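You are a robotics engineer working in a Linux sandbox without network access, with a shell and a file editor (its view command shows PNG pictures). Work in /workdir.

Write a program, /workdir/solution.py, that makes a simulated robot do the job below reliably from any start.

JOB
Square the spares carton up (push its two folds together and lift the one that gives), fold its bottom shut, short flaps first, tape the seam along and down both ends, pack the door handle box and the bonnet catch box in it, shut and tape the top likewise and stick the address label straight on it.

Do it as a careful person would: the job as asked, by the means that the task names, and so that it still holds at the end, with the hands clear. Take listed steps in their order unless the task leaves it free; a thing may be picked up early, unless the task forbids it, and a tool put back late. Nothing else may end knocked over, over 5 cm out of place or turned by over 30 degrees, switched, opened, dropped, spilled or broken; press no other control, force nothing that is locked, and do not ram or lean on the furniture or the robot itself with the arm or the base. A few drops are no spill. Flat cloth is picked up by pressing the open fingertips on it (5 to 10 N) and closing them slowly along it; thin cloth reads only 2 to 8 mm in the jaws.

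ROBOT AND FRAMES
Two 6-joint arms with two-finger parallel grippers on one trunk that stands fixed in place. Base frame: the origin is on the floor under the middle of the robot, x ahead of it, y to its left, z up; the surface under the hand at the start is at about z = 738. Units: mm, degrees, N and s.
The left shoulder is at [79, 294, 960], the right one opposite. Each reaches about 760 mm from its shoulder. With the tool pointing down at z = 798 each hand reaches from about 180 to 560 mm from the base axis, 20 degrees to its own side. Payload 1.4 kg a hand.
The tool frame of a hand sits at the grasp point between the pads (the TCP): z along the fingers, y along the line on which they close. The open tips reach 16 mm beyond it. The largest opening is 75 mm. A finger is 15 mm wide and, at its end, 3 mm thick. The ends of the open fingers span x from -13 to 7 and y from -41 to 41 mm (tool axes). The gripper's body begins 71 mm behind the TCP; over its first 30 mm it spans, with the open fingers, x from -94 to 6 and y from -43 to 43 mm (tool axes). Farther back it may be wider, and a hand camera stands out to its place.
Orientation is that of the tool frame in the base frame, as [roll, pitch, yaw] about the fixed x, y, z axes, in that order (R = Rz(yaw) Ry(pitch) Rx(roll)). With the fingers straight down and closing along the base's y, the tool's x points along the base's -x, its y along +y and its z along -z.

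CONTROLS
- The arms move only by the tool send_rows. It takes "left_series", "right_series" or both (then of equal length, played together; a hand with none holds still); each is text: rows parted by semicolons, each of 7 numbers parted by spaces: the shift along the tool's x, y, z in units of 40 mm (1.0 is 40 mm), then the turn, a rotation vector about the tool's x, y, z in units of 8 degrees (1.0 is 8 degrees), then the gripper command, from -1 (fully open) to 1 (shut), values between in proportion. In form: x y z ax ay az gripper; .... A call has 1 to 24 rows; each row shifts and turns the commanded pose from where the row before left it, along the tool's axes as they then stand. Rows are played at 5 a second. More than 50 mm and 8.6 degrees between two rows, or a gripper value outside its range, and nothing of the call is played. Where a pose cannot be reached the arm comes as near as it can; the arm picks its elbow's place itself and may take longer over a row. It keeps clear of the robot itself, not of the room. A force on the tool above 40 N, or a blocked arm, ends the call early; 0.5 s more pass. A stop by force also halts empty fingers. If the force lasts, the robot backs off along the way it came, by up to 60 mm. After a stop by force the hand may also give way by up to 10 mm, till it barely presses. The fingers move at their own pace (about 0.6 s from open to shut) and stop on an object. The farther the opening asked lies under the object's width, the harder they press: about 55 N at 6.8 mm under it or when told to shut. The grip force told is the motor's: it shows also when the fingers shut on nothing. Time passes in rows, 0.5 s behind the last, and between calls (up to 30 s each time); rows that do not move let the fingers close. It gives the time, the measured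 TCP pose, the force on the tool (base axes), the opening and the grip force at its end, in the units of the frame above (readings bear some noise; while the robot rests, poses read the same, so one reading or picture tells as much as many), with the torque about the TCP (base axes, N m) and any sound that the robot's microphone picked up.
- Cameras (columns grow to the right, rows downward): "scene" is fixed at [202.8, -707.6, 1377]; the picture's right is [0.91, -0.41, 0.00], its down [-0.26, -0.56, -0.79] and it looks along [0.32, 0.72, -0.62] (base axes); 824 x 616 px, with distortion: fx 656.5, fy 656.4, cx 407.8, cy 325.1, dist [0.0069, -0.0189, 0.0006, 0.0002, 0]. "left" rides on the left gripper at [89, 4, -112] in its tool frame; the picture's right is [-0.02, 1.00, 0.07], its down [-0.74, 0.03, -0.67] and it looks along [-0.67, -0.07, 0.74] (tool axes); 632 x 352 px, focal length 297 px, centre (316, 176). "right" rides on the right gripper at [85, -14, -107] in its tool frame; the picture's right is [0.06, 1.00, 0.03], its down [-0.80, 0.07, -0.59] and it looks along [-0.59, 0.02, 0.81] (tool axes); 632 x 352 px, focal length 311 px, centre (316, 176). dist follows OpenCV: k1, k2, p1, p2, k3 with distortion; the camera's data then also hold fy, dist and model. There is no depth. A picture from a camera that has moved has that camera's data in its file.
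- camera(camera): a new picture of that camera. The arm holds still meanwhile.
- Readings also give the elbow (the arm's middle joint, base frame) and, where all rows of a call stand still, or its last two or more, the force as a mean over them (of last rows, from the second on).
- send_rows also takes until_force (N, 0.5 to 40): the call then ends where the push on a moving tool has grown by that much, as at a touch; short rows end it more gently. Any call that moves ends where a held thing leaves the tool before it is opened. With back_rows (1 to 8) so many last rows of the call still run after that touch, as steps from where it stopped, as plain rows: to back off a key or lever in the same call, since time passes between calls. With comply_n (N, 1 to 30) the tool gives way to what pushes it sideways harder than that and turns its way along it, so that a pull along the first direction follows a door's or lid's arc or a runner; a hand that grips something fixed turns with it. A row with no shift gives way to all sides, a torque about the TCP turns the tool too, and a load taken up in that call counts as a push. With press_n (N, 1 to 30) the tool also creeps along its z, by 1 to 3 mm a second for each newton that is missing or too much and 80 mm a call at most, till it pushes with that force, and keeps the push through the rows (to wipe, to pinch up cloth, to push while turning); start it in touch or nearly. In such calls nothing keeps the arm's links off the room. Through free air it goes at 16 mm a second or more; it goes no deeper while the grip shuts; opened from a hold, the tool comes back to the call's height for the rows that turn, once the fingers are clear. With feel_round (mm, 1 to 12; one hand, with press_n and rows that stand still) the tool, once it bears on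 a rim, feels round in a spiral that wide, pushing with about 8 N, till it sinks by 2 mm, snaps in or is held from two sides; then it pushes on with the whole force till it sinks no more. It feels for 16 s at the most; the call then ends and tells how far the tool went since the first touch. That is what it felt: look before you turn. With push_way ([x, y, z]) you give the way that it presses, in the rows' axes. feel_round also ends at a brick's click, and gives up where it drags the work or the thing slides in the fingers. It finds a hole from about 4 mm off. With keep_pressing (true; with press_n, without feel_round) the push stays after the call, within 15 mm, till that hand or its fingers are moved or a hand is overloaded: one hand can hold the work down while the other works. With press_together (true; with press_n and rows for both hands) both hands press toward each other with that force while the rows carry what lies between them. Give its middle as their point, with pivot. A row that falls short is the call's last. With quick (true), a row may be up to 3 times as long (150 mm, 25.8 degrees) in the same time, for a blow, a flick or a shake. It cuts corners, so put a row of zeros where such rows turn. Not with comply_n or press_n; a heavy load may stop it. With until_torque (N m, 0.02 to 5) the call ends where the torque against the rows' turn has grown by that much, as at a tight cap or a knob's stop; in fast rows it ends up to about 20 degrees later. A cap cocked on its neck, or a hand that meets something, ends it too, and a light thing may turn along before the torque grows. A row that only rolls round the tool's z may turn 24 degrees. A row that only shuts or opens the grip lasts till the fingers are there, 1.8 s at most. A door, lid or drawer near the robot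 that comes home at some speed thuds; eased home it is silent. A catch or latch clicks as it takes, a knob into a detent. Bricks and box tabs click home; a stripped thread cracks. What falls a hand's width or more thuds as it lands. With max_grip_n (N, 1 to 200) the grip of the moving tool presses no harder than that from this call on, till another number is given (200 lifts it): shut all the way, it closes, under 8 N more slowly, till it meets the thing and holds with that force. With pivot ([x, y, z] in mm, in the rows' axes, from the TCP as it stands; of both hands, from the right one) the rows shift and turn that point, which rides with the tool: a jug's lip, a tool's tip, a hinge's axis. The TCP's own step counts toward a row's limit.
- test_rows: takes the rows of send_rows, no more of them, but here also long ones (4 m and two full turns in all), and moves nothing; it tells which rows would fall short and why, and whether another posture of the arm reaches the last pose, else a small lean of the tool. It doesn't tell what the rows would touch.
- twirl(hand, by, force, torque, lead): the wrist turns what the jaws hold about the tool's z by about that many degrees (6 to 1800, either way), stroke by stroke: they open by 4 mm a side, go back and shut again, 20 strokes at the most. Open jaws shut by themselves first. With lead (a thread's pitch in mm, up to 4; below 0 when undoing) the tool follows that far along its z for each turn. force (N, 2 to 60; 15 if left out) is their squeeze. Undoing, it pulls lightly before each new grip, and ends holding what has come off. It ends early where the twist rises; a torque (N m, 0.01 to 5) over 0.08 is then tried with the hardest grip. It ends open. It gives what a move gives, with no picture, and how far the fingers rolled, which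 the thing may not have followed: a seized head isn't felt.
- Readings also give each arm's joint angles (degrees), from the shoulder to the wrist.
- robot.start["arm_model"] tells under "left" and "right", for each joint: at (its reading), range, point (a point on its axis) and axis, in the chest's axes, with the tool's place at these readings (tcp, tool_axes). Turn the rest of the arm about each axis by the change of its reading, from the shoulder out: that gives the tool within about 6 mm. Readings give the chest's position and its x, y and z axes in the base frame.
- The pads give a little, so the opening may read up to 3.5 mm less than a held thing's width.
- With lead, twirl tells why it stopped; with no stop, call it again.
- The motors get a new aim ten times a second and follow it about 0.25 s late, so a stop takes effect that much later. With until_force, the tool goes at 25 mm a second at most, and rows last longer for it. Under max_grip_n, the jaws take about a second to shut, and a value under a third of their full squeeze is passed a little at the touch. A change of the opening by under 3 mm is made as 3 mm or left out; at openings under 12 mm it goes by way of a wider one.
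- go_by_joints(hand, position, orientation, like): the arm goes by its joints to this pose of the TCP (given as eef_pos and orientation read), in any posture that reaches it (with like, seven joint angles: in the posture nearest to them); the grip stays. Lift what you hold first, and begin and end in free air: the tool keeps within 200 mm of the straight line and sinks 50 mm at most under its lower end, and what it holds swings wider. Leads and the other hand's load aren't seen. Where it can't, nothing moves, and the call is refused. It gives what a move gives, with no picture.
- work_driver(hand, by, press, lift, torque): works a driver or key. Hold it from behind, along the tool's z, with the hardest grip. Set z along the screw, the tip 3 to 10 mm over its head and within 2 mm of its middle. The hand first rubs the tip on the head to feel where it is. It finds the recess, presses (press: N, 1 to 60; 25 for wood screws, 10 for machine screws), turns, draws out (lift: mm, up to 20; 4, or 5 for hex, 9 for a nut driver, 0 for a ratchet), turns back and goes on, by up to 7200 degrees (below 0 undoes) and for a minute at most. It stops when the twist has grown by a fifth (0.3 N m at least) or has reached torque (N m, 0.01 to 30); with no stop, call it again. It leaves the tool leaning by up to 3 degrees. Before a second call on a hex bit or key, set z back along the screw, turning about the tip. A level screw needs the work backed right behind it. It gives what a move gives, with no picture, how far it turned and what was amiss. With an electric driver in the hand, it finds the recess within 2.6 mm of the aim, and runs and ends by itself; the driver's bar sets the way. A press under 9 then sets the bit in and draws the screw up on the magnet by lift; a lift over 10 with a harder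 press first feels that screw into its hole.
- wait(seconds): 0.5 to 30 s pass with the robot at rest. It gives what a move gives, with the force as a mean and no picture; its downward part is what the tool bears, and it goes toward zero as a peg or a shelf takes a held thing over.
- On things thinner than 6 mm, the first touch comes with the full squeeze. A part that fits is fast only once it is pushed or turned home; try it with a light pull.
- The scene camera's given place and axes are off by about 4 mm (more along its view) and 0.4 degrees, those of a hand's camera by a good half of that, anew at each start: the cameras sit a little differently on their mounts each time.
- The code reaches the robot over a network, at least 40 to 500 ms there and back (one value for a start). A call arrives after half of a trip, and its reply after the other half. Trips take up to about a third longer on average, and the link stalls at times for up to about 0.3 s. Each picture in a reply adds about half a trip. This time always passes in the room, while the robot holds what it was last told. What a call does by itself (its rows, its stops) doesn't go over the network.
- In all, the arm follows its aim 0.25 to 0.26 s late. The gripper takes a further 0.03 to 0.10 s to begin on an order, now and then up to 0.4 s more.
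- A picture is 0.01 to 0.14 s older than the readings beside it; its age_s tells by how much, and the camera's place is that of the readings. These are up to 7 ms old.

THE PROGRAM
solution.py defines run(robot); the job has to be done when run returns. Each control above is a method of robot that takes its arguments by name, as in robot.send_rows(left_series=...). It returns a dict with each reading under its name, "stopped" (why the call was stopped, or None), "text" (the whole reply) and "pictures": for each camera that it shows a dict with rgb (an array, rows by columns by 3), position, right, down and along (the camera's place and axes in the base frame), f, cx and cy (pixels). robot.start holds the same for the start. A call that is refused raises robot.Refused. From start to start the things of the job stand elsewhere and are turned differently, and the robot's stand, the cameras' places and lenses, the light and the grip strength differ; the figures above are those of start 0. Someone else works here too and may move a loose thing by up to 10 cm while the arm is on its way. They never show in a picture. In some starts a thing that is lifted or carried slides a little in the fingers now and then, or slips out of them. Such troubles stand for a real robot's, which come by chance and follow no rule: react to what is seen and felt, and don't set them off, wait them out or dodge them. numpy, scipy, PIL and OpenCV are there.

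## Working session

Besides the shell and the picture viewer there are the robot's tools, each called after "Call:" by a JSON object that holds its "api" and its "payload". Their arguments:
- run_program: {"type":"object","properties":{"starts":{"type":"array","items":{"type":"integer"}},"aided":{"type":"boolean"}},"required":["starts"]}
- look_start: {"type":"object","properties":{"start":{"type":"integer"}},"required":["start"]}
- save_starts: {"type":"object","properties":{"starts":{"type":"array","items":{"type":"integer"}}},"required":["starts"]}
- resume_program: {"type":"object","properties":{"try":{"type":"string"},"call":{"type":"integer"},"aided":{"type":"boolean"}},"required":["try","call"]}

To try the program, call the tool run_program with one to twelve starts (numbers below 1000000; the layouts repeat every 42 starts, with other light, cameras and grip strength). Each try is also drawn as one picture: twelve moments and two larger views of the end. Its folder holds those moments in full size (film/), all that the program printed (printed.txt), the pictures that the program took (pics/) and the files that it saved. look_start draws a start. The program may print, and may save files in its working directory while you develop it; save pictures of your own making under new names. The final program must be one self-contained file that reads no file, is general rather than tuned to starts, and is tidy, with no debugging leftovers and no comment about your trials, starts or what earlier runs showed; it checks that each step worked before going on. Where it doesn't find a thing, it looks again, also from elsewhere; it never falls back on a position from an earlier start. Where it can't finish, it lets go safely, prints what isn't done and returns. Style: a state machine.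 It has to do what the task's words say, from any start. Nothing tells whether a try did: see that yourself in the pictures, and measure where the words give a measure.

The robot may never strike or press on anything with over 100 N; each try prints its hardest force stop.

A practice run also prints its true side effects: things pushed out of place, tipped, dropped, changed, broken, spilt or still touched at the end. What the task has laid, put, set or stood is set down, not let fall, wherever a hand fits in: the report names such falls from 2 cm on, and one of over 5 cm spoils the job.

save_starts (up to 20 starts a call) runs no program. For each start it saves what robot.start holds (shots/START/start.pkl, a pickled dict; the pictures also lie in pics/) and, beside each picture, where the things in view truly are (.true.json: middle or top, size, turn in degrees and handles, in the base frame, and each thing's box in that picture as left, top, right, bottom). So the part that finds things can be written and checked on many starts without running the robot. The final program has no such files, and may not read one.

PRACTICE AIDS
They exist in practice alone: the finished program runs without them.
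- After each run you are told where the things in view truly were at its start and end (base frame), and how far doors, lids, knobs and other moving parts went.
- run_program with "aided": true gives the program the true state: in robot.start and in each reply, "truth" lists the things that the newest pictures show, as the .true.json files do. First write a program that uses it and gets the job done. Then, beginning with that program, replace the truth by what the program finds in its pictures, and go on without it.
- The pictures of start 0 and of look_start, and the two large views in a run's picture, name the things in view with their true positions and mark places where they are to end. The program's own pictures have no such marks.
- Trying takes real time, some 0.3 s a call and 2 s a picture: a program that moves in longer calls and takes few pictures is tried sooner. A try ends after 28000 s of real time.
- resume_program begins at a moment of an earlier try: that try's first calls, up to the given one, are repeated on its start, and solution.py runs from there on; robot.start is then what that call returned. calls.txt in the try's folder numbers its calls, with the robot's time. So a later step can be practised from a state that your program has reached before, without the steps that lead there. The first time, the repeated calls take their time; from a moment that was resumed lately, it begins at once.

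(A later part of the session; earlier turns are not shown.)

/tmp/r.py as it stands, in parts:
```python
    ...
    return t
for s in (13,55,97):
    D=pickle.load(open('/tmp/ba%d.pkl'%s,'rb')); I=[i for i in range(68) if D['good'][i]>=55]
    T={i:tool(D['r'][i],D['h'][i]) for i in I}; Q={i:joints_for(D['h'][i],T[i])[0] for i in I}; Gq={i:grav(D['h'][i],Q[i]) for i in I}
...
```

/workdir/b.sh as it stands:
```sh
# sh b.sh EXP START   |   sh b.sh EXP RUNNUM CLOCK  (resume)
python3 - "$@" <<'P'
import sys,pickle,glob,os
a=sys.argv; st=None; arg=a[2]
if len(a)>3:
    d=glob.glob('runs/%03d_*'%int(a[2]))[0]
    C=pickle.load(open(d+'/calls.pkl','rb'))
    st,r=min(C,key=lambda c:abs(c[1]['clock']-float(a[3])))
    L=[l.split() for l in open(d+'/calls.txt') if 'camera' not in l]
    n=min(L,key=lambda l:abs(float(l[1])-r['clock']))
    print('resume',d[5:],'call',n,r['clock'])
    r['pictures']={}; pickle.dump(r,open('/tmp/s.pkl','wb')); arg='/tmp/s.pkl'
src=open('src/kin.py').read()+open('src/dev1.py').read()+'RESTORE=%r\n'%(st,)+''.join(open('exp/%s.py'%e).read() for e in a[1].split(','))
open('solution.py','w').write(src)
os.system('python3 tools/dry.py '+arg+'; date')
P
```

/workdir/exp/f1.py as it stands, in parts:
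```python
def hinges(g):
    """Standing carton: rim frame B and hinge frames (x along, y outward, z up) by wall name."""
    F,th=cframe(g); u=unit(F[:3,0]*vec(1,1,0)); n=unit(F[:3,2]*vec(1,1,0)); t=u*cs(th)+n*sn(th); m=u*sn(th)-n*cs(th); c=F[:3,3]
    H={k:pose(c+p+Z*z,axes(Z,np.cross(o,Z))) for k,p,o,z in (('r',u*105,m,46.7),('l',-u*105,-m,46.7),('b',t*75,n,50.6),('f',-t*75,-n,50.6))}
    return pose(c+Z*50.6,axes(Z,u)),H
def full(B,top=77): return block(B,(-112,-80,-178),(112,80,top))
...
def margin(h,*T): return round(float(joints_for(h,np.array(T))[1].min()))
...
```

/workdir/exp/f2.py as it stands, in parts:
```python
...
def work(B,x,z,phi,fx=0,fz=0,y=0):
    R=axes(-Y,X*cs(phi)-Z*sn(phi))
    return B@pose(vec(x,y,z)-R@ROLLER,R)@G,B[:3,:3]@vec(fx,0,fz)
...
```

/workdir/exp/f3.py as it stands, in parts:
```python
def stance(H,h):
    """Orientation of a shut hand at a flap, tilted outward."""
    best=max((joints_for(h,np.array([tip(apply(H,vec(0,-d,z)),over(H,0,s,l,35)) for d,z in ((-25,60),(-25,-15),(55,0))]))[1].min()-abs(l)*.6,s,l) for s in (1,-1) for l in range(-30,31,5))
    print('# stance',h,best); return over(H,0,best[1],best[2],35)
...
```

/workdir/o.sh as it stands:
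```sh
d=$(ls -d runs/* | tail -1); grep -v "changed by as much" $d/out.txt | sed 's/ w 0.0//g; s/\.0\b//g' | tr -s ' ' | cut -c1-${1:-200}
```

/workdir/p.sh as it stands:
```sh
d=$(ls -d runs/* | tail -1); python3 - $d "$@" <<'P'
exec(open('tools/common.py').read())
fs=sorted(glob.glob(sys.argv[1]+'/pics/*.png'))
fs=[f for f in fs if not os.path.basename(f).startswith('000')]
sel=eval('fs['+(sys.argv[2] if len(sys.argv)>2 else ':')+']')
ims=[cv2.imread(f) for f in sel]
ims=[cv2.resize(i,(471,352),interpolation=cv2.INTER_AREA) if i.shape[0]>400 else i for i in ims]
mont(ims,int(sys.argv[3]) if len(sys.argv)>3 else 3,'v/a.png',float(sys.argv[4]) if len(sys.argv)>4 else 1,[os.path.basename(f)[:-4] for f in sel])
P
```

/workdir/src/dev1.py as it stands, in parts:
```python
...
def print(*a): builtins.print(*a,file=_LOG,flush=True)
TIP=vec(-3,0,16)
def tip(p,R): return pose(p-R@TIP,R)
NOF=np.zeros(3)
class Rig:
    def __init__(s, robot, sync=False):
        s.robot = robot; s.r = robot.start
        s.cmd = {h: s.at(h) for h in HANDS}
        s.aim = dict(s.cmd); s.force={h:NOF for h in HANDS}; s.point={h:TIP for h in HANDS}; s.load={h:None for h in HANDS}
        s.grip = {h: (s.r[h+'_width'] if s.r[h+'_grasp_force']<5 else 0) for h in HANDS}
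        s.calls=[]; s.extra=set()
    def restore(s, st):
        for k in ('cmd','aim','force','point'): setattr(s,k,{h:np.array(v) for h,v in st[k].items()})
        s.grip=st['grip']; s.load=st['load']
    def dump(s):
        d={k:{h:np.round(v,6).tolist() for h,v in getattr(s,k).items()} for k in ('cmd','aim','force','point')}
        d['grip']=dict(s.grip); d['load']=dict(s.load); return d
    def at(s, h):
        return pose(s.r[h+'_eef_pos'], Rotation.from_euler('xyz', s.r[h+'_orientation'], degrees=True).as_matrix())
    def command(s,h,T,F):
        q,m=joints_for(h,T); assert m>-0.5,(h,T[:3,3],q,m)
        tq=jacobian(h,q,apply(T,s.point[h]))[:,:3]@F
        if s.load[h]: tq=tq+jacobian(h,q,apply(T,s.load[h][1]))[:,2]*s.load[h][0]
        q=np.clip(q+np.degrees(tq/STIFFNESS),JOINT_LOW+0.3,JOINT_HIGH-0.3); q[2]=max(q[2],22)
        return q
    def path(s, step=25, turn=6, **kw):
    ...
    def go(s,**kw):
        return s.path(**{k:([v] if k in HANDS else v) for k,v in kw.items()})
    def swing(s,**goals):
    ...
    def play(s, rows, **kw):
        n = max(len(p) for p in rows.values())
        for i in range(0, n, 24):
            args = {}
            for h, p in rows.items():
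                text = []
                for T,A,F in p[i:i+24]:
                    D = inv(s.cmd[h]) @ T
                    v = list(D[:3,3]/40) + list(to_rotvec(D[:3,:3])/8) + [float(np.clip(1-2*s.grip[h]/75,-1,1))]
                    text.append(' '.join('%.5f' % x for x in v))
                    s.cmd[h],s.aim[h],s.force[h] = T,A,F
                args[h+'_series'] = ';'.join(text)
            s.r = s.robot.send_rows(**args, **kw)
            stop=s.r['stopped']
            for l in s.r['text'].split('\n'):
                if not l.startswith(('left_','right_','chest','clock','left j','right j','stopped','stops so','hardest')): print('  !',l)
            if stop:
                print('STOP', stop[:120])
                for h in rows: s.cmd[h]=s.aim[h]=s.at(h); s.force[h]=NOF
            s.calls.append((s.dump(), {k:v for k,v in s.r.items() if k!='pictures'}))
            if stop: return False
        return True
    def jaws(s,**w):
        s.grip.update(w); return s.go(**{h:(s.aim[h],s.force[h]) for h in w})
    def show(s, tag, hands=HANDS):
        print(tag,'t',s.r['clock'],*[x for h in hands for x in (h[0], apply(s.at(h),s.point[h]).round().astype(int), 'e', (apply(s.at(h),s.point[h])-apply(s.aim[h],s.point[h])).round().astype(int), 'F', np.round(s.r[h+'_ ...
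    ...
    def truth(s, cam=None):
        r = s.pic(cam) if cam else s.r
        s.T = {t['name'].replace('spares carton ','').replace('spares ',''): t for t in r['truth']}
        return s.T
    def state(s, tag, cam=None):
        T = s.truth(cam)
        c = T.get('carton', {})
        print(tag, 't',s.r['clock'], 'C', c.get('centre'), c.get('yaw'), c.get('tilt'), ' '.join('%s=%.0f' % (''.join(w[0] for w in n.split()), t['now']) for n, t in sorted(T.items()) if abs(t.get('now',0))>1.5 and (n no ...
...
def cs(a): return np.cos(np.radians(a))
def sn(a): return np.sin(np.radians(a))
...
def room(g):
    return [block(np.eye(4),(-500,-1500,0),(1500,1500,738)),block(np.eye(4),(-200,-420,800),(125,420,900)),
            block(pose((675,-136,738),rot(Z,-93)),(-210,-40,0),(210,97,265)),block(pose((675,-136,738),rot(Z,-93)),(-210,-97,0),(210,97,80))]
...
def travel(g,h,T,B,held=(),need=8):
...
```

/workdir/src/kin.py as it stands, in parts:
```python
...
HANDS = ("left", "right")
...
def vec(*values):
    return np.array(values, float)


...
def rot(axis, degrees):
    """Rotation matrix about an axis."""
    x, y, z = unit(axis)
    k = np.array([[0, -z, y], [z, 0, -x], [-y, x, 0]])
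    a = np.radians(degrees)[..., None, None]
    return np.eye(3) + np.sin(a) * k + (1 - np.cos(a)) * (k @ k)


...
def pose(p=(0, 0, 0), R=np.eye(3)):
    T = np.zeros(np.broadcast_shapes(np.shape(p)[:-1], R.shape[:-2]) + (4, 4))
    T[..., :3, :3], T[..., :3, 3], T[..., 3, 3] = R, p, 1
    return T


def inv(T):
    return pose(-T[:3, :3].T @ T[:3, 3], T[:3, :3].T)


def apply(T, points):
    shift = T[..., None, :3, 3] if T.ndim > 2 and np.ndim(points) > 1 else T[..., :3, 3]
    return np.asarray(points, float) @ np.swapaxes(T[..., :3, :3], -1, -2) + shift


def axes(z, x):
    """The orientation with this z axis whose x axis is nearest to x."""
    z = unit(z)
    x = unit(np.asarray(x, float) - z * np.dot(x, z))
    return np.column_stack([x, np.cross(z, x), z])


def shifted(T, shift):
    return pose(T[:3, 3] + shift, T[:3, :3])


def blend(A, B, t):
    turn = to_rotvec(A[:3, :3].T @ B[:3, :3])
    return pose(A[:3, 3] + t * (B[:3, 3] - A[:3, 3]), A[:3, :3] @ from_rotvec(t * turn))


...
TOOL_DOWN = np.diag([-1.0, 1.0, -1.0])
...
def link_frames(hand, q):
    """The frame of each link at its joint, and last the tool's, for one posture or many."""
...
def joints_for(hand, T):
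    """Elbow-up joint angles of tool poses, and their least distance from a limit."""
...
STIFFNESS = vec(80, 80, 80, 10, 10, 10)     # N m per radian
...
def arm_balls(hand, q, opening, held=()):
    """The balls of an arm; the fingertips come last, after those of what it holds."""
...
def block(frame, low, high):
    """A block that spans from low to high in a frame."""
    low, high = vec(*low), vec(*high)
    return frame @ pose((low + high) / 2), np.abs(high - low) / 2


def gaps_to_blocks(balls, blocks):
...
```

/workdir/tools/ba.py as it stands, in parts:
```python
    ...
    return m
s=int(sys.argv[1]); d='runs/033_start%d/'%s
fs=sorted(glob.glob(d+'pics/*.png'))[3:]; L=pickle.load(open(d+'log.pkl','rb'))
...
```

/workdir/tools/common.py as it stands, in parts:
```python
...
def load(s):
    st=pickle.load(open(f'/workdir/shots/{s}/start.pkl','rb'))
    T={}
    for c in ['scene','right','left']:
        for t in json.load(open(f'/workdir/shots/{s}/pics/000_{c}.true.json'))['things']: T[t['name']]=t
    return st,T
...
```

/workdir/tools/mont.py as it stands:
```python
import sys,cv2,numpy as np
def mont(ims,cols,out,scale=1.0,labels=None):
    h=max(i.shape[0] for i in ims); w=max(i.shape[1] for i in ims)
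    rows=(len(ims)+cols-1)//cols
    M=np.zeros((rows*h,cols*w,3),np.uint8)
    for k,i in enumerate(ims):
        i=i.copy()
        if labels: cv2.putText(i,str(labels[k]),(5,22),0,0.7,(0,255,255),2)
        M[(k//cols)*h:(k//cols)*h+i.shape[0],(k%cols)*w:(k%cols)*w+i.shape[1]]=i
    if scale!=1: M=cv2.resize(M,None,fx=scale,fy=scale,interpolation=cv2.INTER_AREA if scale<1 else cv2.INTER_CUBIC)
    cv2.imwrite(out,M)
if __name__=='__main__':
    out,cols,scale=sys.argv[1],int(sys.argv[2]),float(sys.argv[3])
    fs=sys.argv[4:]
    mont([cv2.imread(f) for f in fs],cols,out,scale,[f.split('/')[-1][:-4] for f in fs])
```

Call:
{"api": "run_program", "payload": {"starts": [0,9,20], "aided": true}}

```text
start 0: the program ran to its end; ended at 156 s after 69 calls; force stops 0; side effects: none; picture: runs/034_start0/film.png
truly, at the start (base frame, mm): spares carton middle [431.0, -83.0, 740.0], turned -82.0 degrees; door handle box middle [443.0, 151.0, 756.0], turned 150.0 degrees; spares carton inside top [387.0, -89.0, 817.0], turned -82.0 degrees; bonnet catch box middle [332.0, 216.0, 757.0], turned -171.0 degrees; address label middle [599.0, 128.0, 813.0], turned -85.0 degrees; spares carton left bottom flap middle [343.0, -64.0, 746.0], turned to 0.0 degrees (shut 90.0, open 0.0); spares carton front bottom flap middle [343.0, -95.0, 740.0], turned to 0.0 degrees (shut 90.0, open 0.0); spares carton left wall middle [427.0, -53.0, 746.0], turned to 2.0 degrees (shut 90.0, open 0.0); spares carton back bottom flap middle [363.0, -243.0, 749.0], turned to 0.0 degrees (shut 90.0, open 0.0); spares carton back wall middle [452.0, -231.0, 749.0], turned to 178.0 degrees (shut 90.0, open 0.0); spares carton left top flap middle [511.0, -41.0,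 746.0], turned to 0.0 degrees (shut 90.0, open 0.0); spares carton right bottom flap middle [371.0, -272.0, 742.0], turned to -0.0 degrees (shut 90.0, open 0.0); spares carton front top flap middle [519.0, -70.0, 740.0], turned to 0.0 degrees (shut 90.0, open 0.0); spares carton right wall middle [456.0, -261.0, 742.0], turned to 2.0 degrees (shut 90.0, open 0.0); spares carton back top flap middle [540.0, -219.0, 749.0], turned to 0.0 degrees (shut 90.0, open 0.0); spares carton right top flap middle [540.0, -249.0, 742.0], turned to -0.0 degrees (shut 90.0, open 0.0)
truly, at the end (base frame, mm): door handle box middle [443.0, 151.0, 756.0], turned 150.0 degrees; spares carton inside top [387.0, -89.0, 817.0], turned -82.0 degrees; bonnet catch box middle [332.0, 216.0, 757.0], turned -171.0 degrees; address label middle [599.0, 128.0, 813.0], turned -85.0 degrees; spares carton back bottom flap middle [363.0, -243.0, 749.0], turned to 0.0 degrees (shut 90.0, open 0.0); spares carton right bottom flap middle [371.0, -272.0, 742.0], turned to -0.0 degrees (shut 90.0, open 0.0); spares carton back wall middle [452.0, -231.0, 749.0], turned to 178.0 degrees (shut 90.0, open 0.0); spares carton right wall middle [456.0, -261.0, 742.0], turned to 2.0 degrees (shut 90.0, open 0.0); spares carton front bottom flap middle [343.0, -95.0, 740.0], turned to 0.0 degrees (shut 90.0, open 0.0); spares carton left bottom flap middle [343.0, -64.0, 746.0], turned to 0.0 degrees (shut 90.0, open 0.0); spares carton back top flap middle [540.0, -219.0, 749.0], turned to 0.0 degrees (shut 90.0, open 0.0); spares carton right top flap middle [540.0, -249.0, 742.0], turned to -0.0 degrees (shut 90.0, open 0.0); spares carton left wall middle [427.0, -53.0, 746.0], turned to 2.0 degrees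 (shut 90.0, open 0.0); spares carton front top flap middle [519.0, -70.0, 740.0], turned to 0.0 degrees (shut 90.0, open 0.0); spares carton left top flap middle [511.0, -41.0, 746.0], turned to 0.0 degrees (shut 90.0, open 0.0); label feeder middle [625.0, 130.0, 776.0], turned -85.0 degrees
truly, parts that move: spares carton left bottom flap turns from 90 (shut) to 0 (open) degrees: 0 at the start, 0 to 0 on the way, 0 at the end; spares carton front bottom flap turns from 90 (shut) to 0 (open) degrees: 0 at the start, 0 to 0 on the way, 0 at the end; spares carton left wall turns from 90 (shut) to 0 (open) degrees: 2 at the start, 2 to 2 on the way, 2 at the end; spares carton back bottom flap turns from 90 (shut) to 0 (open) degrees: 0 at the start, 0 to 0 on the way, 0 at the end; spares carton back wall turns from 90 (shut) to 0 (open) degrees: 178 at the start, 178 to 178 on the way, 178 at the end; spares carton left top flap turns from 90 (shut) to 0 (open) degrees: 0 at the start, 0 to 0 on the way, 0 at the end; spares carton right bottom flap turns from 90 (shut) to 0 (open) degrees: -0 at the start, -0 to -0 on the way, -0 at the end; spares carton front top flap turns from 90 (shut) to 0 (open) degrees: 0 at the start, 0 to 0 on the way, 0 at the end

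start 9: the program ran to its end; ended at 143 s after 68 calls; force stops 0; side effects: none; picture: runs/034_start9/film.png
truly, at the start (base frame, mm): spares carton middle [434.0, -2.0, 744.0], turned -66.0 degrees; door handle box middle [412.0, 299.0, 760.0], turned 9.0 degrees; spares carton inside top [393.0, -20.0, 821.0], turned -66.0 degrees; bonnet catch box middle [356.0, 184.0, 761.0], turned -30.0 degrees; address label middle [608.0, 197.0, 817.0], turned -72.0 degrees; spares carton left bottom flap middle [344.0, -9.0, 751.0], turned to 0.0 degrees (shut 90.0, open 0.0); spares carton front bottom flap middle [352.0, -38.0, 744.0], turned to 0.0 degrees (shut 90.0, open 0.0); spares carton left wall middle [422.0, 25.0, 751.0], turned to 2.0 degrees (shut 90.0, open 0.0); spares carton back bottom flap middle [413.0, -175.0, 753.0], turned to 0.0 degrees (shut 90.0, open 0.0); spares carton right bottom flap middle [428.0, -201.0, 747.0], turned to -0.0 degrees (shut 90.0, open 0.0); spares carton back wall middle [494.0, -139.0, 753.0], turned to 178.0 degrees (shut 90.0, open 0.0); spares carton left top flap middle [500.0, 60.0, 751.0], turned to 0.0 degrees (shut 90.0, open 0.0); spares carton front top flap middle [515.0, 33.0, 744.0], turned to 0.0 degrees (shut 90.0, open 0.0); spares carton right wall middle [506.0, -167.0, 747.0], turned to 2.0 degrees (shut 90.0, open 0.0); label feeder middle [632.0, 205.0, 780.0], turned -72.0 degrees; spares carton back top flap middle [575.0, -104.0, 753.0], turned to 0.0 degrees (shut 90.0, open 0.0)
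truly, at the end (base frame, mm): spares carton middle [434.0, -2.0, 744.0], turned -66.0 degrees; door handle box middle [412.0, 299.0, 760.0], turned 9.0 degrees; spares carton inside top [393.0, -20.0, 821.0], turned -66.0 degrees; bonnet catch box middle [356.0, 184.0, 761.0], turned -30.0 degrees; address label middle [608.0, 197.0, 817.0], turned -72.0 degrees; spares carton back bottom flap middle [413.0, -175.0, 753.0], turned to 0.0 degrees (shut 90.0, open 0.0); spares carton right bottom flap middle [428.0, -201.0, 747.0], turned to -0.0 degrees (shut 90.0, open 0.0); spares carton back wall middle [494.0, -139.0, 753.0], turned to 178.0 degrees (shut 90.0, open 0.0); spares carton right wall middle [506.0, -167.0, 747.0], turned to 2.0 degrees (shut 90.0, open 0.0); spares carton front bottom flap middle [352.0, -38.0, 744.0], turned to 0.0 degrees (shut 90.0, open 0.0); spares carton left bottom flap middle [344.0, -9.0, 751.0], turned to 0.0 degrees (shut 90.0, open 0.0); spares carton left wall middle [422.0, 25.0, 751.0], turned to 2.0 degrees (shut 90.0, open 0.0); spares carton right top flap middle [584.0, -133.0, 747.0], turned to -0.0 degrees (shut 90.0, open 0.0); spares carton back top flap middle [575.0, -104.0, 753.0], turned to 0.0 degrees (shut 90.0, open 0.0); spares carton left top flap middle [500.0, 60.0, 751.0], turned to 0.0 degrees (shut 90.0, open 0.0); blue tape gun middle [569.0, -464.0, 771.0], turned -2.0 degrees
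truly, parts that move: spares carton left bottom flap turns from 90 (shut) to 0 (open) degrees: 0 at the start, 0 to 0 on the way, 0 at the end; spares carton front bottom flap turns from 90 (shut) to 0 (open) degrees: 0 at the start, 0 to 0 on the way, 0 at the end; spares carton left wall turns from 90 (shut) to 0 (open) degrees: 2 at the start, 2 to 2 on the way, 2 at the end; spares carton back bottom flap turns from 90 (shut) to 0 (open) degrees: 0 at the start, 0 to 0 on the way, 0 at the end; spares carton right bottom flap turns from 90 (shut) to 0 (open) degrees: -0 at the start, -0 to -0 on the way, -0 at the end; spares carton back wall turns from 90 (shut) to 0 (open) degrees: 178 at the start, 178 to 178 on the way, 178 at the end; spares carton left top flap turns from 90 (shut) to 0 (open) degrees: 0 at the start, 0 to 0 on the way, 0 at the end; spares carton front top flap turns from 90 (shut) to 0 (open) degrees: 0 at the start, 0 to 0 on the way, 0 at the end

start 20: the program ran to its end; ended at 125 s after 70 calls; force stops 0; side effects: none; picture: runs/034_start20/film.png
truly, at the start (base frame, mm): spares carton middle [343.0, -64.0, 736.0], turned -91.0 degrees; door handle box middle [284.0, 209.0, 752.0], turned 100.0 degrees; spares carton inside top [299.0, -64.0, 812.0], turned -91.0 degrees; bonnet catch box middle [376.0, 179.0, 753.0], turned -131.0 degrees; address label middle [523.0, 217.0, 809.0], turned -80.0 degrees; spares carton left wall middle [344.0, -34.0, 742.0], turned to 2.0 degrees (shut 90.0, open 0.0); spares carton left bottom flap middle [259.0, -33.0, 742.0], turned to 0.0 degrees (shut 90.0, open 0.0); spares carton front bottom flap middle [255.0, -63.0, 736.0], turned to 0.0 degrees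 (shut 90.0, open 0.0); spares carton left top flap middle [429.0, -35.0, 742.0], turned to 0.0 degrees (shut 90.0, open 0.0); spares carton back wall middle [342.0, -214.0, 745.0], turned to 178.0 degrees (shut 90.0, open 0.0); spares carton front top flap middle [432.0, -65.0, 736.0], turned to 0.0 degrees (shut 90.0, open 0.0); spares carton back bottom flap middle [253.0, -213.0, 745.0], turned to 0.0 degrees (shut 90.0, open 0.0); spares carton right wall middle [341.0, -244.0, 738.0], turned to 2.0 degrees (shut 90.0, open 0.0); spares carton back top flap middle [430.0, -215.0, 745.0], turned to 0.0 degrees (shut 90.0, open 0.0); spares carton right bottom flap middle [256.0, -243.0, 738.0], turned to -0.0 degrees (shut 90.0, open 0.0); label feeder middle [549.0, 221.0, 771.0], turned -80.0 degrees
truly, at the end (base frame, mm): spares carton middle [343.0, -64.0, 736.0], turned -91.0 degrees; door handle box middle [284.0, 209.0, 752.0], turned 100.0 degrees; spares carton inside top [299.0, -64.0, 812.0], turned -91.0 degrees; bonnet catch box middle [376.0, 179.0, 753.0], turned -131.0 degrees; address label middle [523.0, 217.0, 809.0], turned -80.0 degrees; spares carton left wall middle [344.0, -34.0, 742.0], turned to 2.0 degrees (shut 90.0, open 0.0); spares carton left top flap middle [429.0, -35.0, 742.0], turned to 0.0 degrees (shut 90.0, open 0.0); spares carton front top flap middle [432.0, -65.0, 736.0], turned to 0.0 degrees (shut 90.0, open 0.0); spares carton back wall middle [342.0, -214.0, 745.0], turned to 178.0 degrees (shut 90.0, open 0.0); spares carton back top flap middle [430.0, -215.0, 745.0], turned to 0.0 degrees (shut 90.0, open 0.0); spares carton left bottom flap middle [259.0, -33.0, 742.0], turned to 0.0 degrees (shut 90.0,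 open 0.0); spares carton front bottom flap middle [255.0, -63.0, 736.0], turned to 0.0 degrees (shut 90.0, open 0.0); spares carton right wall middle [341.0, -244.0, 738.0], turned to 2.0 degrees (shut 90.0, open 0.0); spares carton right top flap middle [426.0, -245.0, 738.0], turned to -0.0 degrees (shut 90.0, open 0.0); spares carton back bottom flap middle [253.0, -213.0, 745.0], turned to 0.0 degrees (shut 90.0, open 0.0); spares carton right bottom flap middle [256.0, -243.0, 738.0], turned to -0.0 degrees (shut 90.0, open 0.0)
truly, parts that move: spares carton left wall turns from 90 (shut) to 0 (open) degrees: 2 at the start, 2 to 2 on the way, 2 at the end; spares carton left bottom flap turns from 90 (shut) to 0 (open) degrees: 0 at the start, 0 to 0 on the way, 0 at the end; spares carton front bottom flap turns from 90 (shut) to 0 (open) degrees: 0 at the start, 0 to 0 on the way, 0 at the end; spares carton left top flap turns from 90 (shut) to 0 (open) degrees: 0 at the start, 0 to 0 on the way, 0 at the end; spares carton back wall turns from 90 (shut) to 0 (open) degrees: 178 at the start, 178 to 178 on the way, 178 at the end; spares carton front top flap turns from 90 (shut) to 0 (open) degrees: 0 at the start, 0 to 0 on the way, 0 at the end; spares carton back bottom flap turns from 90 (shut) to 0 (open) degrees: 0 at the start, 0 to 0 on the way, 0 at the end; spares carton right wall turns from 90 (shut) to 0 (open) degrees: 2 at the start, 2 to 2 on the way, 2 at the end
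```

```bash
cd /workdir && sed -i "s#d='runs/033_start%d/'%s#d=sorted(glob.glob('runs/03[34]_start%d/'%s))[-1]#" tools/ba.py && for s in 0 9 20; do python3 tools/ba.py $s; done; sed -i "s/for s in (13,55,97)/for s in (0,9,20)/; s/range(68) if D\['good'\]\[i\]>=55/range(32) if D['good'][i]>=40/; s/for model in (.*):/for model in (['off'],):/" /tmp/r.py; python3 /tmp/r.py
```

```text
188 pairs
pp [0.29, 0.27] median err 0.27 inl 0.83 [  8  19  29  53  53  29 105  13  17  44  18  15  92  29 156 141 104 357 100 397  25 287 245 150 211 154 366 144 237 146 216 464 307]
204 pairs
pp [0.16, 0.15] median err 0.25 inl 0.79 [131  67  96 124  76  66  48  81  40  87  78 167  77  26  88  52  63 109 103  26 165  17 109  86  11 130 179 156 145 143 199 209 208]
367 pairs
pp [0.24, 0.14] median err 0.28 inl 0.75 [ 30  97 155  79 124 103  76  74 128  87 106  66 179 186 133 171 160 175 170 348 179 149 216  42 205 185 300 345 155 318 104 194 272]
0 ['off'] rms [0.74, 0.73, 1.52, 0.16, 0.12, 0.18]
     [1.54, 0.67, 2.81, -0.13, 0.47, 0.19] [2.18, 2.15, -1.58, 6.41, 0.27, 0.59]
     [0.86, 3.28, 0.8, -0.19, -0.12, -0.1] [1.42, -1.0, 1.59, -2.36, -0.16, 1.52]
9 ['off'] rms [0.67, 0.67, 0.82, 0.16, 0.13, 0.18]
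     [-2.05, -0.52, -4.4, -0.34, 0.09, 0.12] [0.13, 0.2, 0.96, -1.73, -0.0, -1.81]
     [0.12, 1.45, 1.27, -0.1, 0.03, 0.02] [-0.03, 0.19, 0.97, -2.3, -0.05, 1.58]
20 ['off'] rms [0.63, 0.5, 0.77, 0.18, 0.16, 0.11]
     [0.08, -0.7, 1.34, -0.02, 0.0, -0.0] [0.22, 0.99, -0.77, 0.53, 0.35, 4.68]
     [1.78, 1.77, 2.02, -0.05, -0.03, -0.07] [-0.46, 0.79, 0.24, -1.75, 2.62, -0.85]
```

```bash
cd /workdir
python3 - <<'E'
s=open('src/dev1.py').read()
s=s.replace("class Rig:","OFF={'left':vec(.57,.32,.2,2.35,1.1,-4.4),'right':vec(1.45,.4,0,-.05,-1.93,-2.8)}\ndef true(h,T): return link_frames(h,joints_for(h,T)[0]+OFF[h])[-1]\nclass Rig:")
s=s.replace("s.cmd = {h: s.at(h) for h in HANDS}\n        s.aim = dict(s.cmd)","s.cmd = {h: s.read(h) for h in HANDS}\n        s.aim = {h: s.at(h) for h in HANDS}")
s=s.replace("s.load=st['load']\n","s.load=st['load']\n        if 'cal' not in st: s.aim={h:true(h,s.aim[h]) for h in HANDS}\n")
s=s.replace("d['grip']=dict(s.grip);","d['cal']=1; d['grip']=dict(s.grip);")
s=s.replace("    def at(s, h):\n","    def at(s,h): return true(h,s.read(h))\n    def read(s, h):\n")
s=s.replace("q=np.clip(q+np.degrees(tq/STIFFNESS)","q=np.clip(q-OFF[h]+np.degrees(tq/STIFFNESS)")
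s=s.replace("s.cmd[h]=s.aim[h]=s.at(h); s.force","s.cmd[h]=s.read(h); s.aim[h]=s.at(h); s.force")
open('src/dev1.py','w').write(s)
E
cat > /tmp/q.py <<'E'
exec(open('/workdir/tools/common.py').read()); os.chdir('/tmp')
exec(open('/workdir/src/dev1.py').read()); print=builtins.print
C=pose((385,-65,0),rot(Z,-44))
def carton(t,stroke,ax,sg):
    R=rot(ax,sg*90*(stroke+t)); lo=vec(-108.4,-78.4,-127); hi=vec(108.4,78.4,54)
    z=-min((R@np.where([i&1,i&2,i&4],lo,hi))[2] for i in range(8))
    F=C@pose((0,0,738+z),R); return F,block(F,lo,hi)
for name,ax,half in (('n',Y,78.4),('u',X,108.4)):
  for sg in (1,-1):
    for h,o in (('left',Y if name=='n' else -X),('right',-Y if name=='n' else X)):
        out=[]
        for side in (1,-1):
            for ga in range(20,80,10):
                for p0 in range(-110,111,10):
                    d=rot(ax,p0)@-Z; R0=axes(d*cs(ga)-o*sn(ga),-o*side); M=[];Cc=[]
                    for stroke in (0,1):
                        for t in (0,.5,1):
                            F,b=carton(t,stroke,ax,sg); R=C[:3,:3]@rot(ax,sg*90*t)@R0
                            q,m=joints_for(h,tip(apply(F,o*(half+6)),R)); M.append(m); Cc.append(gaps_to_blocks(arm_balls(h,q,70),room(0)+[b])[:-4].min())
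                    out.append((round(min(min(M),min(Cc)*2)),round(min(M)),round(min(Cc)),side,ga,p0))
        print(name,sg,h,sorted(out)[::-1][:3])
for h in HANDS:
    A=[]
    for s in range(44):
        st,_=load(s); T=pose(st[h+'_eef_pos'],Rotation.from_euler('xyz',st[h+'_orientation'],degrees=True).as_matrix()); A.append(apply(inv(T),st['pictures'][h]['position']))
    print(h,np.min(A,0),np.max(A,0))
E
python3 /tmp/q.py
```

```text
n 1 left [(-6, -6, 2, 1, 20, -90), (-10, -10, 9, 1, 30, -90), (-16, -16, 9, 1, 40, -100)]
n 1 right [(3, 3, 14, -1, 60, -20), (1, 1, 14, -1, 60, -30), (0, 0, 14, -1, 60, -40)]
n -1 left [(-12, -12, 2, 1, 30, 0), (-12, -12, 2, 1, 20, 0), (-22, -22, 2, 1, 40, 0)]
n -1 right [(2, 2, 14, -1, 60, 80), (1, 1, 7, -1, 60, 70), (-8, 8, -4, -1, 50, 70)]
u 1 left [(-8, 25, -4, -1, 50, -60), (-8, 10, -4, -1, 50, -70), (-8, -8, -4, -1, 50, -80)]
u 1 right [(-25, -21, -12, -1, 30, 0), (-31, -27, -16, -1, 20, 0), (-35, -10, -18, 1, 20, 0)]
u -1 left [(-2, 5, -1, -1, 50, 20), (-7, -7, 2, -1, 60, 30), (-8, 24, -4, -1, 50, 40)]
u -1 right [(-35, -8, -18, 1, 20, 90), (-37, -37, -16, 1, 20, 70), (-45, -37, -23, -1, 40, 90)]
left [  74.5    0.6 -111.6] [  88.9   12.5 -105.6]
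right [  77.2  -15.2 -112.7] [  90.    -3.4 -105.7]
```

```bash
cd /workdir && sed -i 's/for stroke in (0,1):/for stroke in (0,):/; s/for ga in range(20,80,10)/for ga in (25,35,45,50,55,60,70)/; /^for h in HANDS:/,$d' /tmp/q.py && python3 /tmp/q.py && sed 's/C=pose((385,-65,0),rot(Z,-44))/C=pose((400,-30,0),rot(Z,-80))/' /tmp/q.py > /tmp/q2.py && python3 /tmp/q2.py | tail -4
```

```text
n 1 left [(-6, -6, 17, 1, 25, -90), (-13, -13, 11, 1, 35, -90), (-15, -15, 5, 1, 45, -100)]
n 1 right [(13, 13, 8, -1, 50, -30), (12, 12, 11, -1, 50, -20), (10, 10, 16, -1, 55, -20)]
n -1 left [(-11, -11, 20, 1, 25, 0), (-14, -14, -1, -1, 35, 0), (-16, -16, 14, 1, 35, 0)]
n -1 right [(8, 8, 5, -1, 55, 70), (7, 7, 5, -1, 55, 80), (6, 6, 5, -1, 55, 60)]
u 1 left [(22, 25, 11, -1, 50, -60), (20, 20, 11, -1, 55, -60), (15, 23, 8, -1, 50, -70)]
u 1 right [(-20, -19, -10, -1, 25, -10), (-22, -22, -10, -1, 25, 0), (-29, -29, -1, -1, 35, 0)]
u -1 left [(20, 24, 10, -1, 50, 50), (20, 20, 12, -1, 55, 40), (19, 19, 13, -1, 55, 50)]
u -1 right [(-26, -26, -12, -1, 35, 80), (-27, -15, -14, -1, 25, 90), (-29, -29, -11, -1, 35, 90)]
u 1 left [(16, 16, 16, -1, 55, -50), (15, 15, 20, -1, 60, -50), (14, 14, 20, -1, 60, -60)]
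u 1 right [(9, 9, 23, 1, 60, -10), (8, 8, 28, 1, 45, -20), (8, 8, 25, 1, 50, -20)]
u -1 left [(17, 17, 12, -1, 55, 40), (16, 16, 19, -1, 60, 40), (14, 19, 7, -1, 50, 40)]
u -1 right [(15, 15, 32, 1, 35, 70), (15, 15, 24, 1, 45, 70), (15, 15, 12, 1, 50, 70)]
```

```bash
cd /workdir && cat > exp/e27.py <<'E'

def main(g):
    G=pose([-58,-17,2],rot(Y,-36)@TOOL_DOWN@rot(Z,180))
    g.truth('scene'); B,H=hinges(g); g.state('begin')
    g.go(left=g.aim['left']); g.go(left=shifted(g.aim['left'],vec(0,80,50)))
    A=pose([470,-530,767],rot(Z,45))@G
    g.path(right=[shifted(g.aim['right'],Z*30),work(B,170,70,90)[0]],step=15)
    g.swing(right=shifted(A,vec(-100,80,230))); g.path(right=[shifted(A,Z*60),shifted(A,Z*10)],step=15); g.go(right=A,step=5); g.load['right']=None; g.point['right']=TIP; g.go(right=A); g.jaws(right=60); g.go(right=shifted(A,Z*100))
    C0=shifted(B,-Z*50.6); C1=pose((410,-70,865),rot(Z,-80)); lo=vec(-108.4,-78.4,-127); hi=vec(108.4,78.4,54)
    def carton(t,lift):
        R=rot(X,-90*t); z=-min((R@np.where([i&1,i&2,i&4],lo,hi))[2] for i in range(8))
        return blend(C0,C1,t)@pose((0,0,z-127+lift),R)
    RL=axes(rot(X,45)@-Z*cs(55)+X*sn(55),-X); RR=stance(H['r'],'right'); RR=B[:3,:3].T@RR
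    def both(t,lift,gap,f):
        F=carton(t,lift); u=F[:3,0]
        return dict(left=(tip(apply(F,-X*(108.4+gap)),F[:3,:3]@RL),u*f),right=(tip(apply(F,X*(108.4+gap+3)),blend(C0,C1,t)[:3,:3]@RR),-u*f))
    g.grip={'left':70,'right':0}
    print('#',[[margin(h,both(t,10,4,0)[h][0]) for t in (0,.3,.6,1)] for h in HANDS])
    for h in HANDS: travel(g,h,both(0,0,25,0)[h][0],room(g)+[full(B,5)])
    g.go(**both(0,0,4,0),step=8); g.go(**both(0,0,4,7)); g.show('press'); g.state('press','scene')
    for t,l in ((0,8),(.15,10),(.3,10),(.45,10),(.6,10),(.8,10),(1,10),(1,0)):
        g.go(**both(t,l,4,7),step=10,turn=4); g.show(t); g.state(t,'scene' if t in(.45,1) else None)
    g.go(**both(1,0,4,0)); g.go(**both(1,0,30,0),step=12); g.state('free','scene')
E
sh b.sh f1,f2,f3,e27 32 290
```

```text
dry ok 34 calls
# stance right (np.float64(-10.616117164019329), 1, 30)
# [[31, 28, 39, 22], [32, 43, 48, 47]]

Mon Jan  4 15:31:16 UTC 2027
resume 032_start13 call ['167', '289.8', 's', 'wait'] 289.8
```

Call:
{"api": "resume_program", "payload": {"try": "032_start13", "call": 167, "aided": true}}

```text
start 13: the program ran to its end; ended at 348 s after 34 calls; force stops 0; side effects: none; picture: runs/035_start13/film.png
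truly, at the start (base frame, mm): spares carton middle [394.0, -155.0, 740.0], turned -100.0 degrees; door handle box middle [347.0, 103.0, 755.0], turned -130.0 degrees; spares carton inside top [350.0, -148.0, 817.0], turned -100.0 degrees; bonnet catch box middle [358.0, 258.0, 756.0], turned 29.0 degrees; address label middle [545.0, 205.0, 814.0], turned -101.0 degrees; spares carton left bottom flap middle [316.0, -111.0, 747.0], turned to 0.0 degrees (shut 90.0, open 0.0); spares carton front bottom flap middle [307.0, -140.0, 740.0], turned to 0.0 degrees (shut 90.0, open 0.0); label feeder middle [571.0, 199.0, 776.0], turned -101.0 degrees; spares carton left wall middle [399.0, -126.0, 747.0], turned to 2.0 degrees (shut 90.0, open 0.0); spares carton back bottom flap middle [281.0, -288.0, 749.0], turned to 0.0 degrees (shut 90.0, open 0.0); spares carton right bottom flap middle [280.0, -318.0, 743.0], turned to -0.0 degrees (shut 90.0, open 0.0); spares carton back wall middle [368.0, -303.0, 749.0], turned to 178.0 degrees (shut 90.0, open 0.0); spares carton left top flap middle [483.0, -140.0, 747.0], turned to 0.0 degrees (shut 90.0, open 0.0); spares carton front top flap middle [482.0, -171.0, 740.0], turned to 0.0 degrees (shut 90.0, open 0.0); spares carton right wall middle [363.0, -333.0, 743.0], turned to 2.0 degrees (shut 90.0, open 0.0); spares carton back top flap middle [456.0, -318.0, 749.0], turned to 0.0 degrees (shut 90.0, open 0.0)
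truly, at the end (base frame, mm): spares carton middle [341.0, -86.0, 865.0], turned -77.0 degrees; door handle box middle [344.0, 106.0, 755.0], turned -134.0 degrees; spares carton inside top [416.0, -69.0, 910.0], turned -77.0 degrees; address label middle [545.0, 205.0, 814.0], turned -101.0 degrees; spares carton right wall middle [440.0, -177.0, 865.0], turned to 87.5 degrees (shut 90.0, open 0.0); spares carton left wall middle [393.0, 32.0, 865.0], turned to 87.5 degrees (shut 90.0, open 0.0); spares carton right top flap middle [440.0, -177.0, 780.0], turned to -0.0 degrees (shut 90.0, open 0.0); spares carton right bottom flap middle [433.0, -139.0, 912.0], turned to 90.0 degrees (shut 90.0, open 0.0); spares carton left bottom flap middle [400.0, -6.0, 912.0], turned to 90.0 degrees (shut 90.0, open 0.0); spares carton front top flap middle [341.0, -86.0, 776.0], turned to 0.2 degrees (shut 90.0, open 0.0); spares carton back wall middle [492.0, -58.0, 865.0], turned to 92.5 degrees (shut 90.0, open 0.0); spares carton front bottom flap middle [378.0, -78.0, 915.0], turned to 90.2 degrees (shut 90.0, open 0.0); spares carton back bottom flap middle [455.0, -67.0, 915.0], turned to 90.3 degrees (shut 90.0, open 0.0); label feeder middle [571.0, 199.0, 776.0], turned -101.0 degrees; leaflet middle [674.0, -136.0, 871.0], turned -93.0 degrees; blue tape gun middle [477.0, -528.0, 767.0], turned 43.0 degrees
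truly, parts that move: spares carton left bottom flap turns from 90 (shut) to 0 (open) degrees: 0 at the start, 0 to 90.4 on the way, 90 at the end; spares carton front bottom flap turns from 90 (shut) to 0 (open) degrees: 0 at the start, 0 to 90.3 on the way, 90.2 at the end; spares carton left wall turns from 90 (shut) to 0 (open) degrees: 2 at the start, 2 to 87.5 on the way, 87.5 at the end; spares carton back bottom flap turns from 90 (shut) to 0 (open) degrees: 0 at the start, 0 to 90.4 on the way, 90.3 at the end; spares carton right bottom flap turns from 90 (shut) to 0 (open) degrees: -0 at the start, -0 to 90.1 on the way, 90 at the end; spares carton back wall turns from 90 (shut) to 0 (open) degrees: 178 at the start, 92.5 to 178 on the way, 92.5 at the end; spares carton left top flap turns from 90 (shut) to 0 (open) degrees: 0 at the start, 0 to 0.7 on the way, 0.7 at the end; spares carton front top flap turns from 90 (shut) to 0 (open) degrees: 0 at the start, -0.1 to 1.6 on the way, 0.2 at the end
```

```bash
cd /workdir && sh o.sh 170; sh p.sh
```

```text
begin t 289.8 C [334, -117, 865] -43 90 bbf=90 fbf=90 lbf=90 lw=88 rbf=90
# stance right (np.float64(-10.616117164019329), 1, 30)
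# [[31, 28, 39, 22], [32, 43, 48, 47]]
press t 333.4 l [306 11 865] e [ 1 -2 0] F [-6 5 0] r [ 466 -139 863] e [-7 2 -2] F [ 4 -5 0]
press t 333.4 C [337, -124, 865] -41 90 bbf=90 fbf=90 lbf=90 lw=88 rbf=90
0 t 334.4 l [306 12 871] e [ 1 -1 -2] F [-4 5 -1] r [ 465 -139 867] e [-8 2 -6] F [ 4 -5 -1]
0 t 334.4 C [336, -122, 867] -42 90 bbf=90 fbf=90 lbf=90 lw=88 rbf=90
0.15 t 335.8 l [318 16 891] e [ 1 -4 1] F [-3 4 -2] r [ 463 -149 885] e [-5 1 -5] F [ 4 -4 -1]
0.15 t 335.8 C [337, -117, 896] -48 101 bbf=90 fbf=90 lbf=90 lw=88 rbf=90
0.3 t 337.2 l [329 23 897] e [ 1 -3 1] F [-3 5 -1] r [ 457 -155 892] e [-6 3 -5] F [ 4 -6 0]
0.3 t 337.2 C [336, -110, 908] -53 106 bbf=90 fbf=90 lbf=90 lw=88 rbf=90
0.45 t 338.6 l [341 28 898] e [ 0 -3 2] F [-3 6 0] r [ 451 -162 891] e [-6 3 -4] F [ 4 -5 -1]
0.45 t 338.6 C [335, -105, 913] -58 110 bbf=90 fbf=90 lbf=90 lw=88 rbf=90
0.6 t 340.3 l [355 32 888] e [ 1 -2 2] F [-3 5 0] r [ 445 -168 885] e [-5 4 -1] F [ 5 -5 0]
0.6 t 340.3 C [335, -101, 909] -63 109 bbf=90 fbf=90 lbf=90 lw=88 rbf=90
0.8 t 341.9 l [374 36 864] e [ 2 -3 2] F [-3 6 -1] r [ 436 -175 860] e [-5 4 -2] F [ 2 -6 0]
0.8 t 341.9 C [330, -95, 865] -71 90 bbf=90 fbf=90 lbf=90 lw=88 rbf=90
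1 t 343.5 l [389 39 826] e [-1 -2 0] F [-2 4 0] r [ 439 -176 842] e [ 9 8 16] F [ 2 -6 2]
1 t 343.5 C [341, -85, 865] -77 90 bbf=90 fbf=90 lbf=90 lw=88 rbf=90
1 t 344.5 l [391 38 818] e [ 0 -3 2] F [-1 6 0] r [ 439 -177 832] e [ 9 7 15] F [ 2 -5 2]
1 t 344.5 C [341, -86, 865] -77 90 bbf=90 fbf=90 lbf=90 lw=88 rbf=90
free t 347.2 C [341, -86, 865] -77 90 bbf=90 fbf=90 lbf=90 lw=88 rbf=90
```

View /workdir/v/a.png

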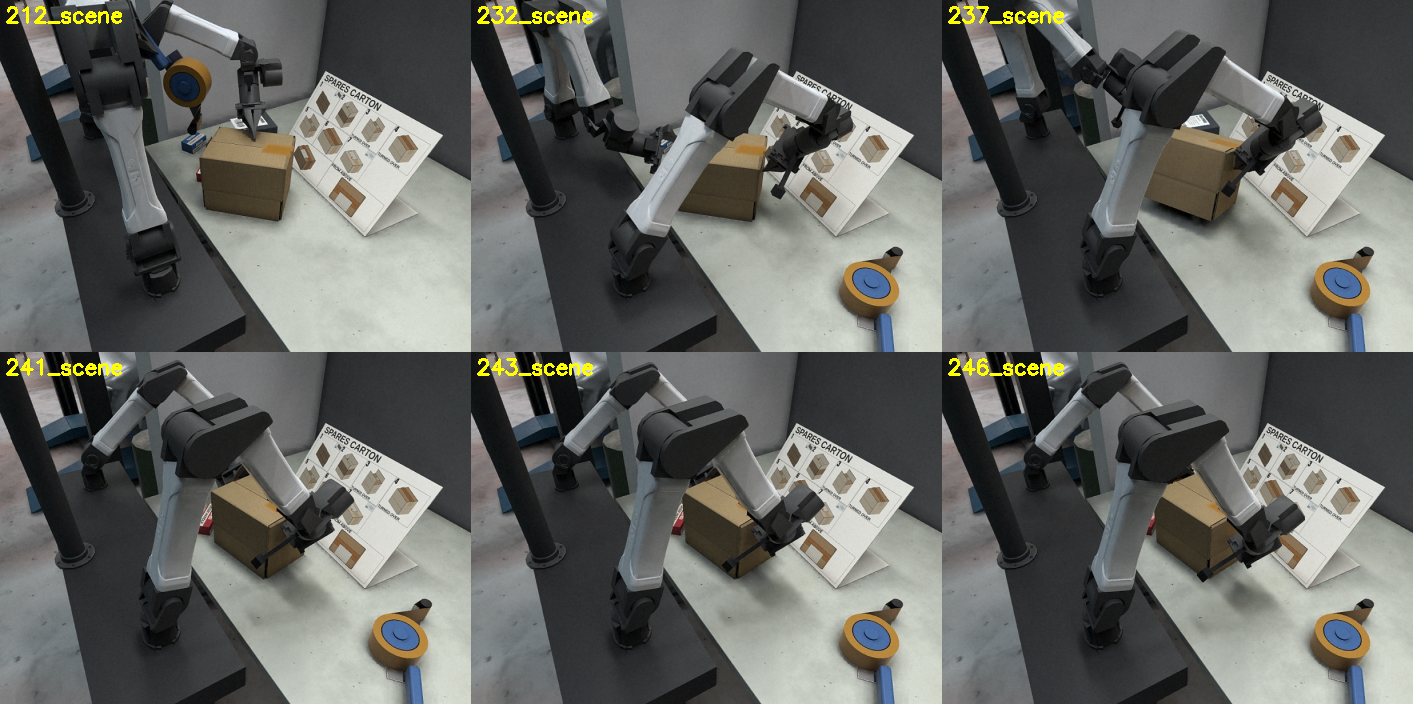

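```bash
cd /workdir && cat > exp/e28.py <<'E'

def main(g):
    g.truth('scene'); B,H=hinges(g); g.state('begin')
    C0=shifted(B,-Z*50.6); C1=pose((430,-70,865),rot(Z,-80)); P=vec(0,-55,-25)
    p0=apply(C0,P); p1=apply(C1@pose((0,0,-48.6),rot(X,-90)),P); S={'left':-1,'right':1}
    def hand(h,p,t,gap,f,k):
        side,l0,l1=k; R=blend(C0,C1,t)[:3,:3]; o=X*S[h]
        return tip(p+R@o*(112+gap),R@rot(X,l0+(l1-l0)*t)@axes(-Z*cs(40)-o*sn(40),Y*side)),-R@o*f+Z*f*.07
    n=C1[:3,1]; W=[(p0+Z*35,.15),(p0+Z*76,.4),(vec(*(p1-n*65)[:2],738+178),.8),(p1-n*35+Z*25,.9),(p1,1)]
    K={}
    for h in HANDS:
        best=max((min(margin(h,*[hand(h,p,t,0,0,k)[0] for p,t in [(p0,0)]+W]),12)*5+k[1]-k[2],k) for k in [(s,a,b) for s in (1,-1) for a in range(-40,41,10) for b in range(-40,a+1,10)]); K[h]=best[1]; print('#',best)
    def both(p,t,gap,f): return {h:hand(h,p,t,gap,f,K[h]) for h in HANDS}
    g.grip={'left':0,'right':0}
    for h in HANDS: travel(g,h,both(p0,0,25,0)[h][0],room(g)+[full(B,5)])
    g.go(**both(p0,0,0,0),step=8); g.go(**both(p0,0,0,4)); g.show('press'); g.state('press','scene')
    for p,t in W:
        g.go(**both(p,t,0,4),step=10,turn=4); g.show(t); g.state(t,'scene' if t in(.4,.8) else None)
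    g.go(**both(p1,1,0,0)); g.go(**both(p1,1,30,0),step=12); g.state('free','scene')
E
python3 - <<'E'
import pickle
C=pickle.load(open('/workdir/runs/035_start13/calls.pkl','rb'))
print([(c[1]['clock'],c[1]['right_width']) for c in C[:16]])
E
sh b.sh f1,f2,f3,e28 35 312
```

```text
[(292.8, 21.8), (294.2, 21.8), (299.6, 21.8), (301.8, 21.8), (307.3, 21.8), (308.5, 21.8), (312.9, 21.8), (314.0, 21.8), (314.8, 21.8), (315.8, 59.8), (317.2, 59.8), (321.4, 59.8), (324.6, 59.8), (328.1, 0.0), (330.8, 0.0), (332.0, 0.0)]
dry ok 18 calls
# (140, (-1, 40, -40))
# (100, (-1, 40, 0))

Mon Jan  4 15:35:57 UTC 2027
resume 035_start13 call ['175', '312.9', 's', 'send_rows'] 312.9
```

```bash
cd /workdir && sh b.sh f1,f2,f3,e28 35 317.2
```

```text
dry ok 18 calls
# (140, (-1, 40, -40))
# (100, (-1, 40, 0))

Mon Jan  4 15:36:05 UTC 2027
resume 035_start13 call ['179', '317.2', 's', 'send_rows'] 317.2
```

Call:
{"api": "resume_program", "payload": {"try": "035_start13", "call": 179, "aided": true}}

```text
start 13: the program ran to its end; ended at 343 s after 18 calls; force stops 0; side effects: parcel back bottom is still touched; picture: runs/036_start13/film.png
truly, at the start (base frame, mm): spares carton middle [394.0, -155.0, 740.0], turned -100.0 degrees; door handle box middle [347.0, 103.0, 755.0], turned -130.0 degrees; spares carton inside top [350.0, -148.0, 817.0], turned -100.0 degrees; bonnet catch box middle [358.0, 258.0, 756.0], turned 29.0 degrees; address label middle [545.0, 205.0, 814.0], turned -101.0 degrees; spares carton left bottom flap middle [316.0, -111.0, 747.0], turned to 0.0 degrees (shut 90.0, open 0.0); spares carton front bottom flap middle [307.0, -140.0, 740.0], turned to 0.0 degrees (shut 90.0, open 0.0); label feeder middle [571.0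, 199.0, 776.0], turned -101.0 degrees; spares carton left wall middle [399.0, -126.0, 747.0], turned to 2.0 degrees (shut 90.0, open 0.0); spares carton back bottom flap middle [281.0, -288.0, 749.0], turned to 0.0 degrees (shut 90.0, open 0.0); spares carton right bottom flap middle [280.0, -318.0, 743.0], turned to -0.0 degrees (shut 90.0, open 0.0); spares carton back wall middle [368.0, -303.0, 749.0], turned to 178.0 degrees (shut 90.0, open 0.0); spares carton left top flap middle [483.0, -140.0, 747.0], turned to 0.0 degrees (shut 90.0, open 0.0); spares carton front top flap middle [482.0, -171.0, 740.0], turned to 0.0 degrees (shut 90.0, open 0.0); spares carton right wall middle [363.0, -333.0, 743.0], turned to 2.0 degrees (shut 90.0, open 0.0); spares carton back top flap middle [456.0, -318.0, 749.0], turned to 0.0 degrees (shut 90.0, open 0.0)
truly, at the end (base frame, mm): spares carton middle [282.0, -175.0, 887.0], turned -57.0 degrees; door handle box middle [344.0, 106.0, 755.0], turned -134.0 degrees; spares carton inside top [353.0, -142.0, 929.0], turned -57.0 degrees; bonnet catch box middle [358.0, 258.0, 756.0], turned 29.0 degrees; address label middle [545.0, 205.0, 814.0], turned -101.0 degrees; spares carton right bottom flap middle [392.0, -200.0, 913.0], turned to 90.0 degrees (shut 90.0, open 0.0); spares carton right wall middle [405.0, -222.0, 858.0], turned to 87.5 degrees (shut 90.0, open 0.0); spares carton back bottom flap middle [389.0, -128.0, 933.0], turned to 90.3 degrees (shut 90.0, open 0.0); spares carton front bottom flap middle [321.0, -165.0, 935.0], turned to 90.2 degrees (shut 90.0, open 0.0); spares carton back wall middle [414.0, -96.0, 885.0], turned to 92.5 degrees (shut 90.0, open 0.0); spares carton right top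 flap middle [392.0, -203.0, 776.0], turned to 1.3 degrees (shut 90.0, open 0.0); spares carton left wall middle [292.0, -49.0, 913.0], turned to 87.5 degrees (shut 90.0, open 0.0); spares carton left bottom flap middle [317.0, -90.0, 949.0], turned to 90.0 degrees (shut 90.0, open 0.0); spares carton front top flap middle [274.0, -153.0, 801.0], turned to 8.2 degrees (shut 90.0, open 0.0); label feeder middle [571.0, 199.0, 776.0], turned -101.0 degrees; leaflet middle [674.0, -136.0, 871.0], turned -93.0 degrees
truly, parts that move: spares carton left bottom flap turns from 90 (shut) to 0 (open) degrees: 0 at the start, 0 to 90.4 on the way, 90 at the end; spares carton front bottom flap turns from 90 (shut) to 0 (open) degrees: 0 at the start, 0 to 90.2 on the way, 90.2 at the end; spares carton left wall turns from 90 (shut) to 0 (open) degrees: 2 at the start, 2 to 87.5 on the way, 87.5 at the end; spares carton back bottom flap turns from 90 (shut) to 0 (open) degrees: 0 at the start, 0 to 90.3 on the way, 90.3 at the end; spares carton right bottom flap turns from 90 (shut) to 0 (open) degrees: -0 at the start, -0 to 90.1 on the way, 90 at the end; spares carton back wall turns from 90 (shut) to 0 (open) degrees: 178 at the start, 92.5 to 178 on the way, 92.5 at the end; spares carton left top flap turns from 90 (shut) to 0 (open) degrees: 0 at the start, 0 to 0.7 on the way, 0 at the end; spares carton front top flap turns from 90 (shut) to 0 (open) degrees: 0 at the start, 0 to 18.8 on the way, 8.2 at the end
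```

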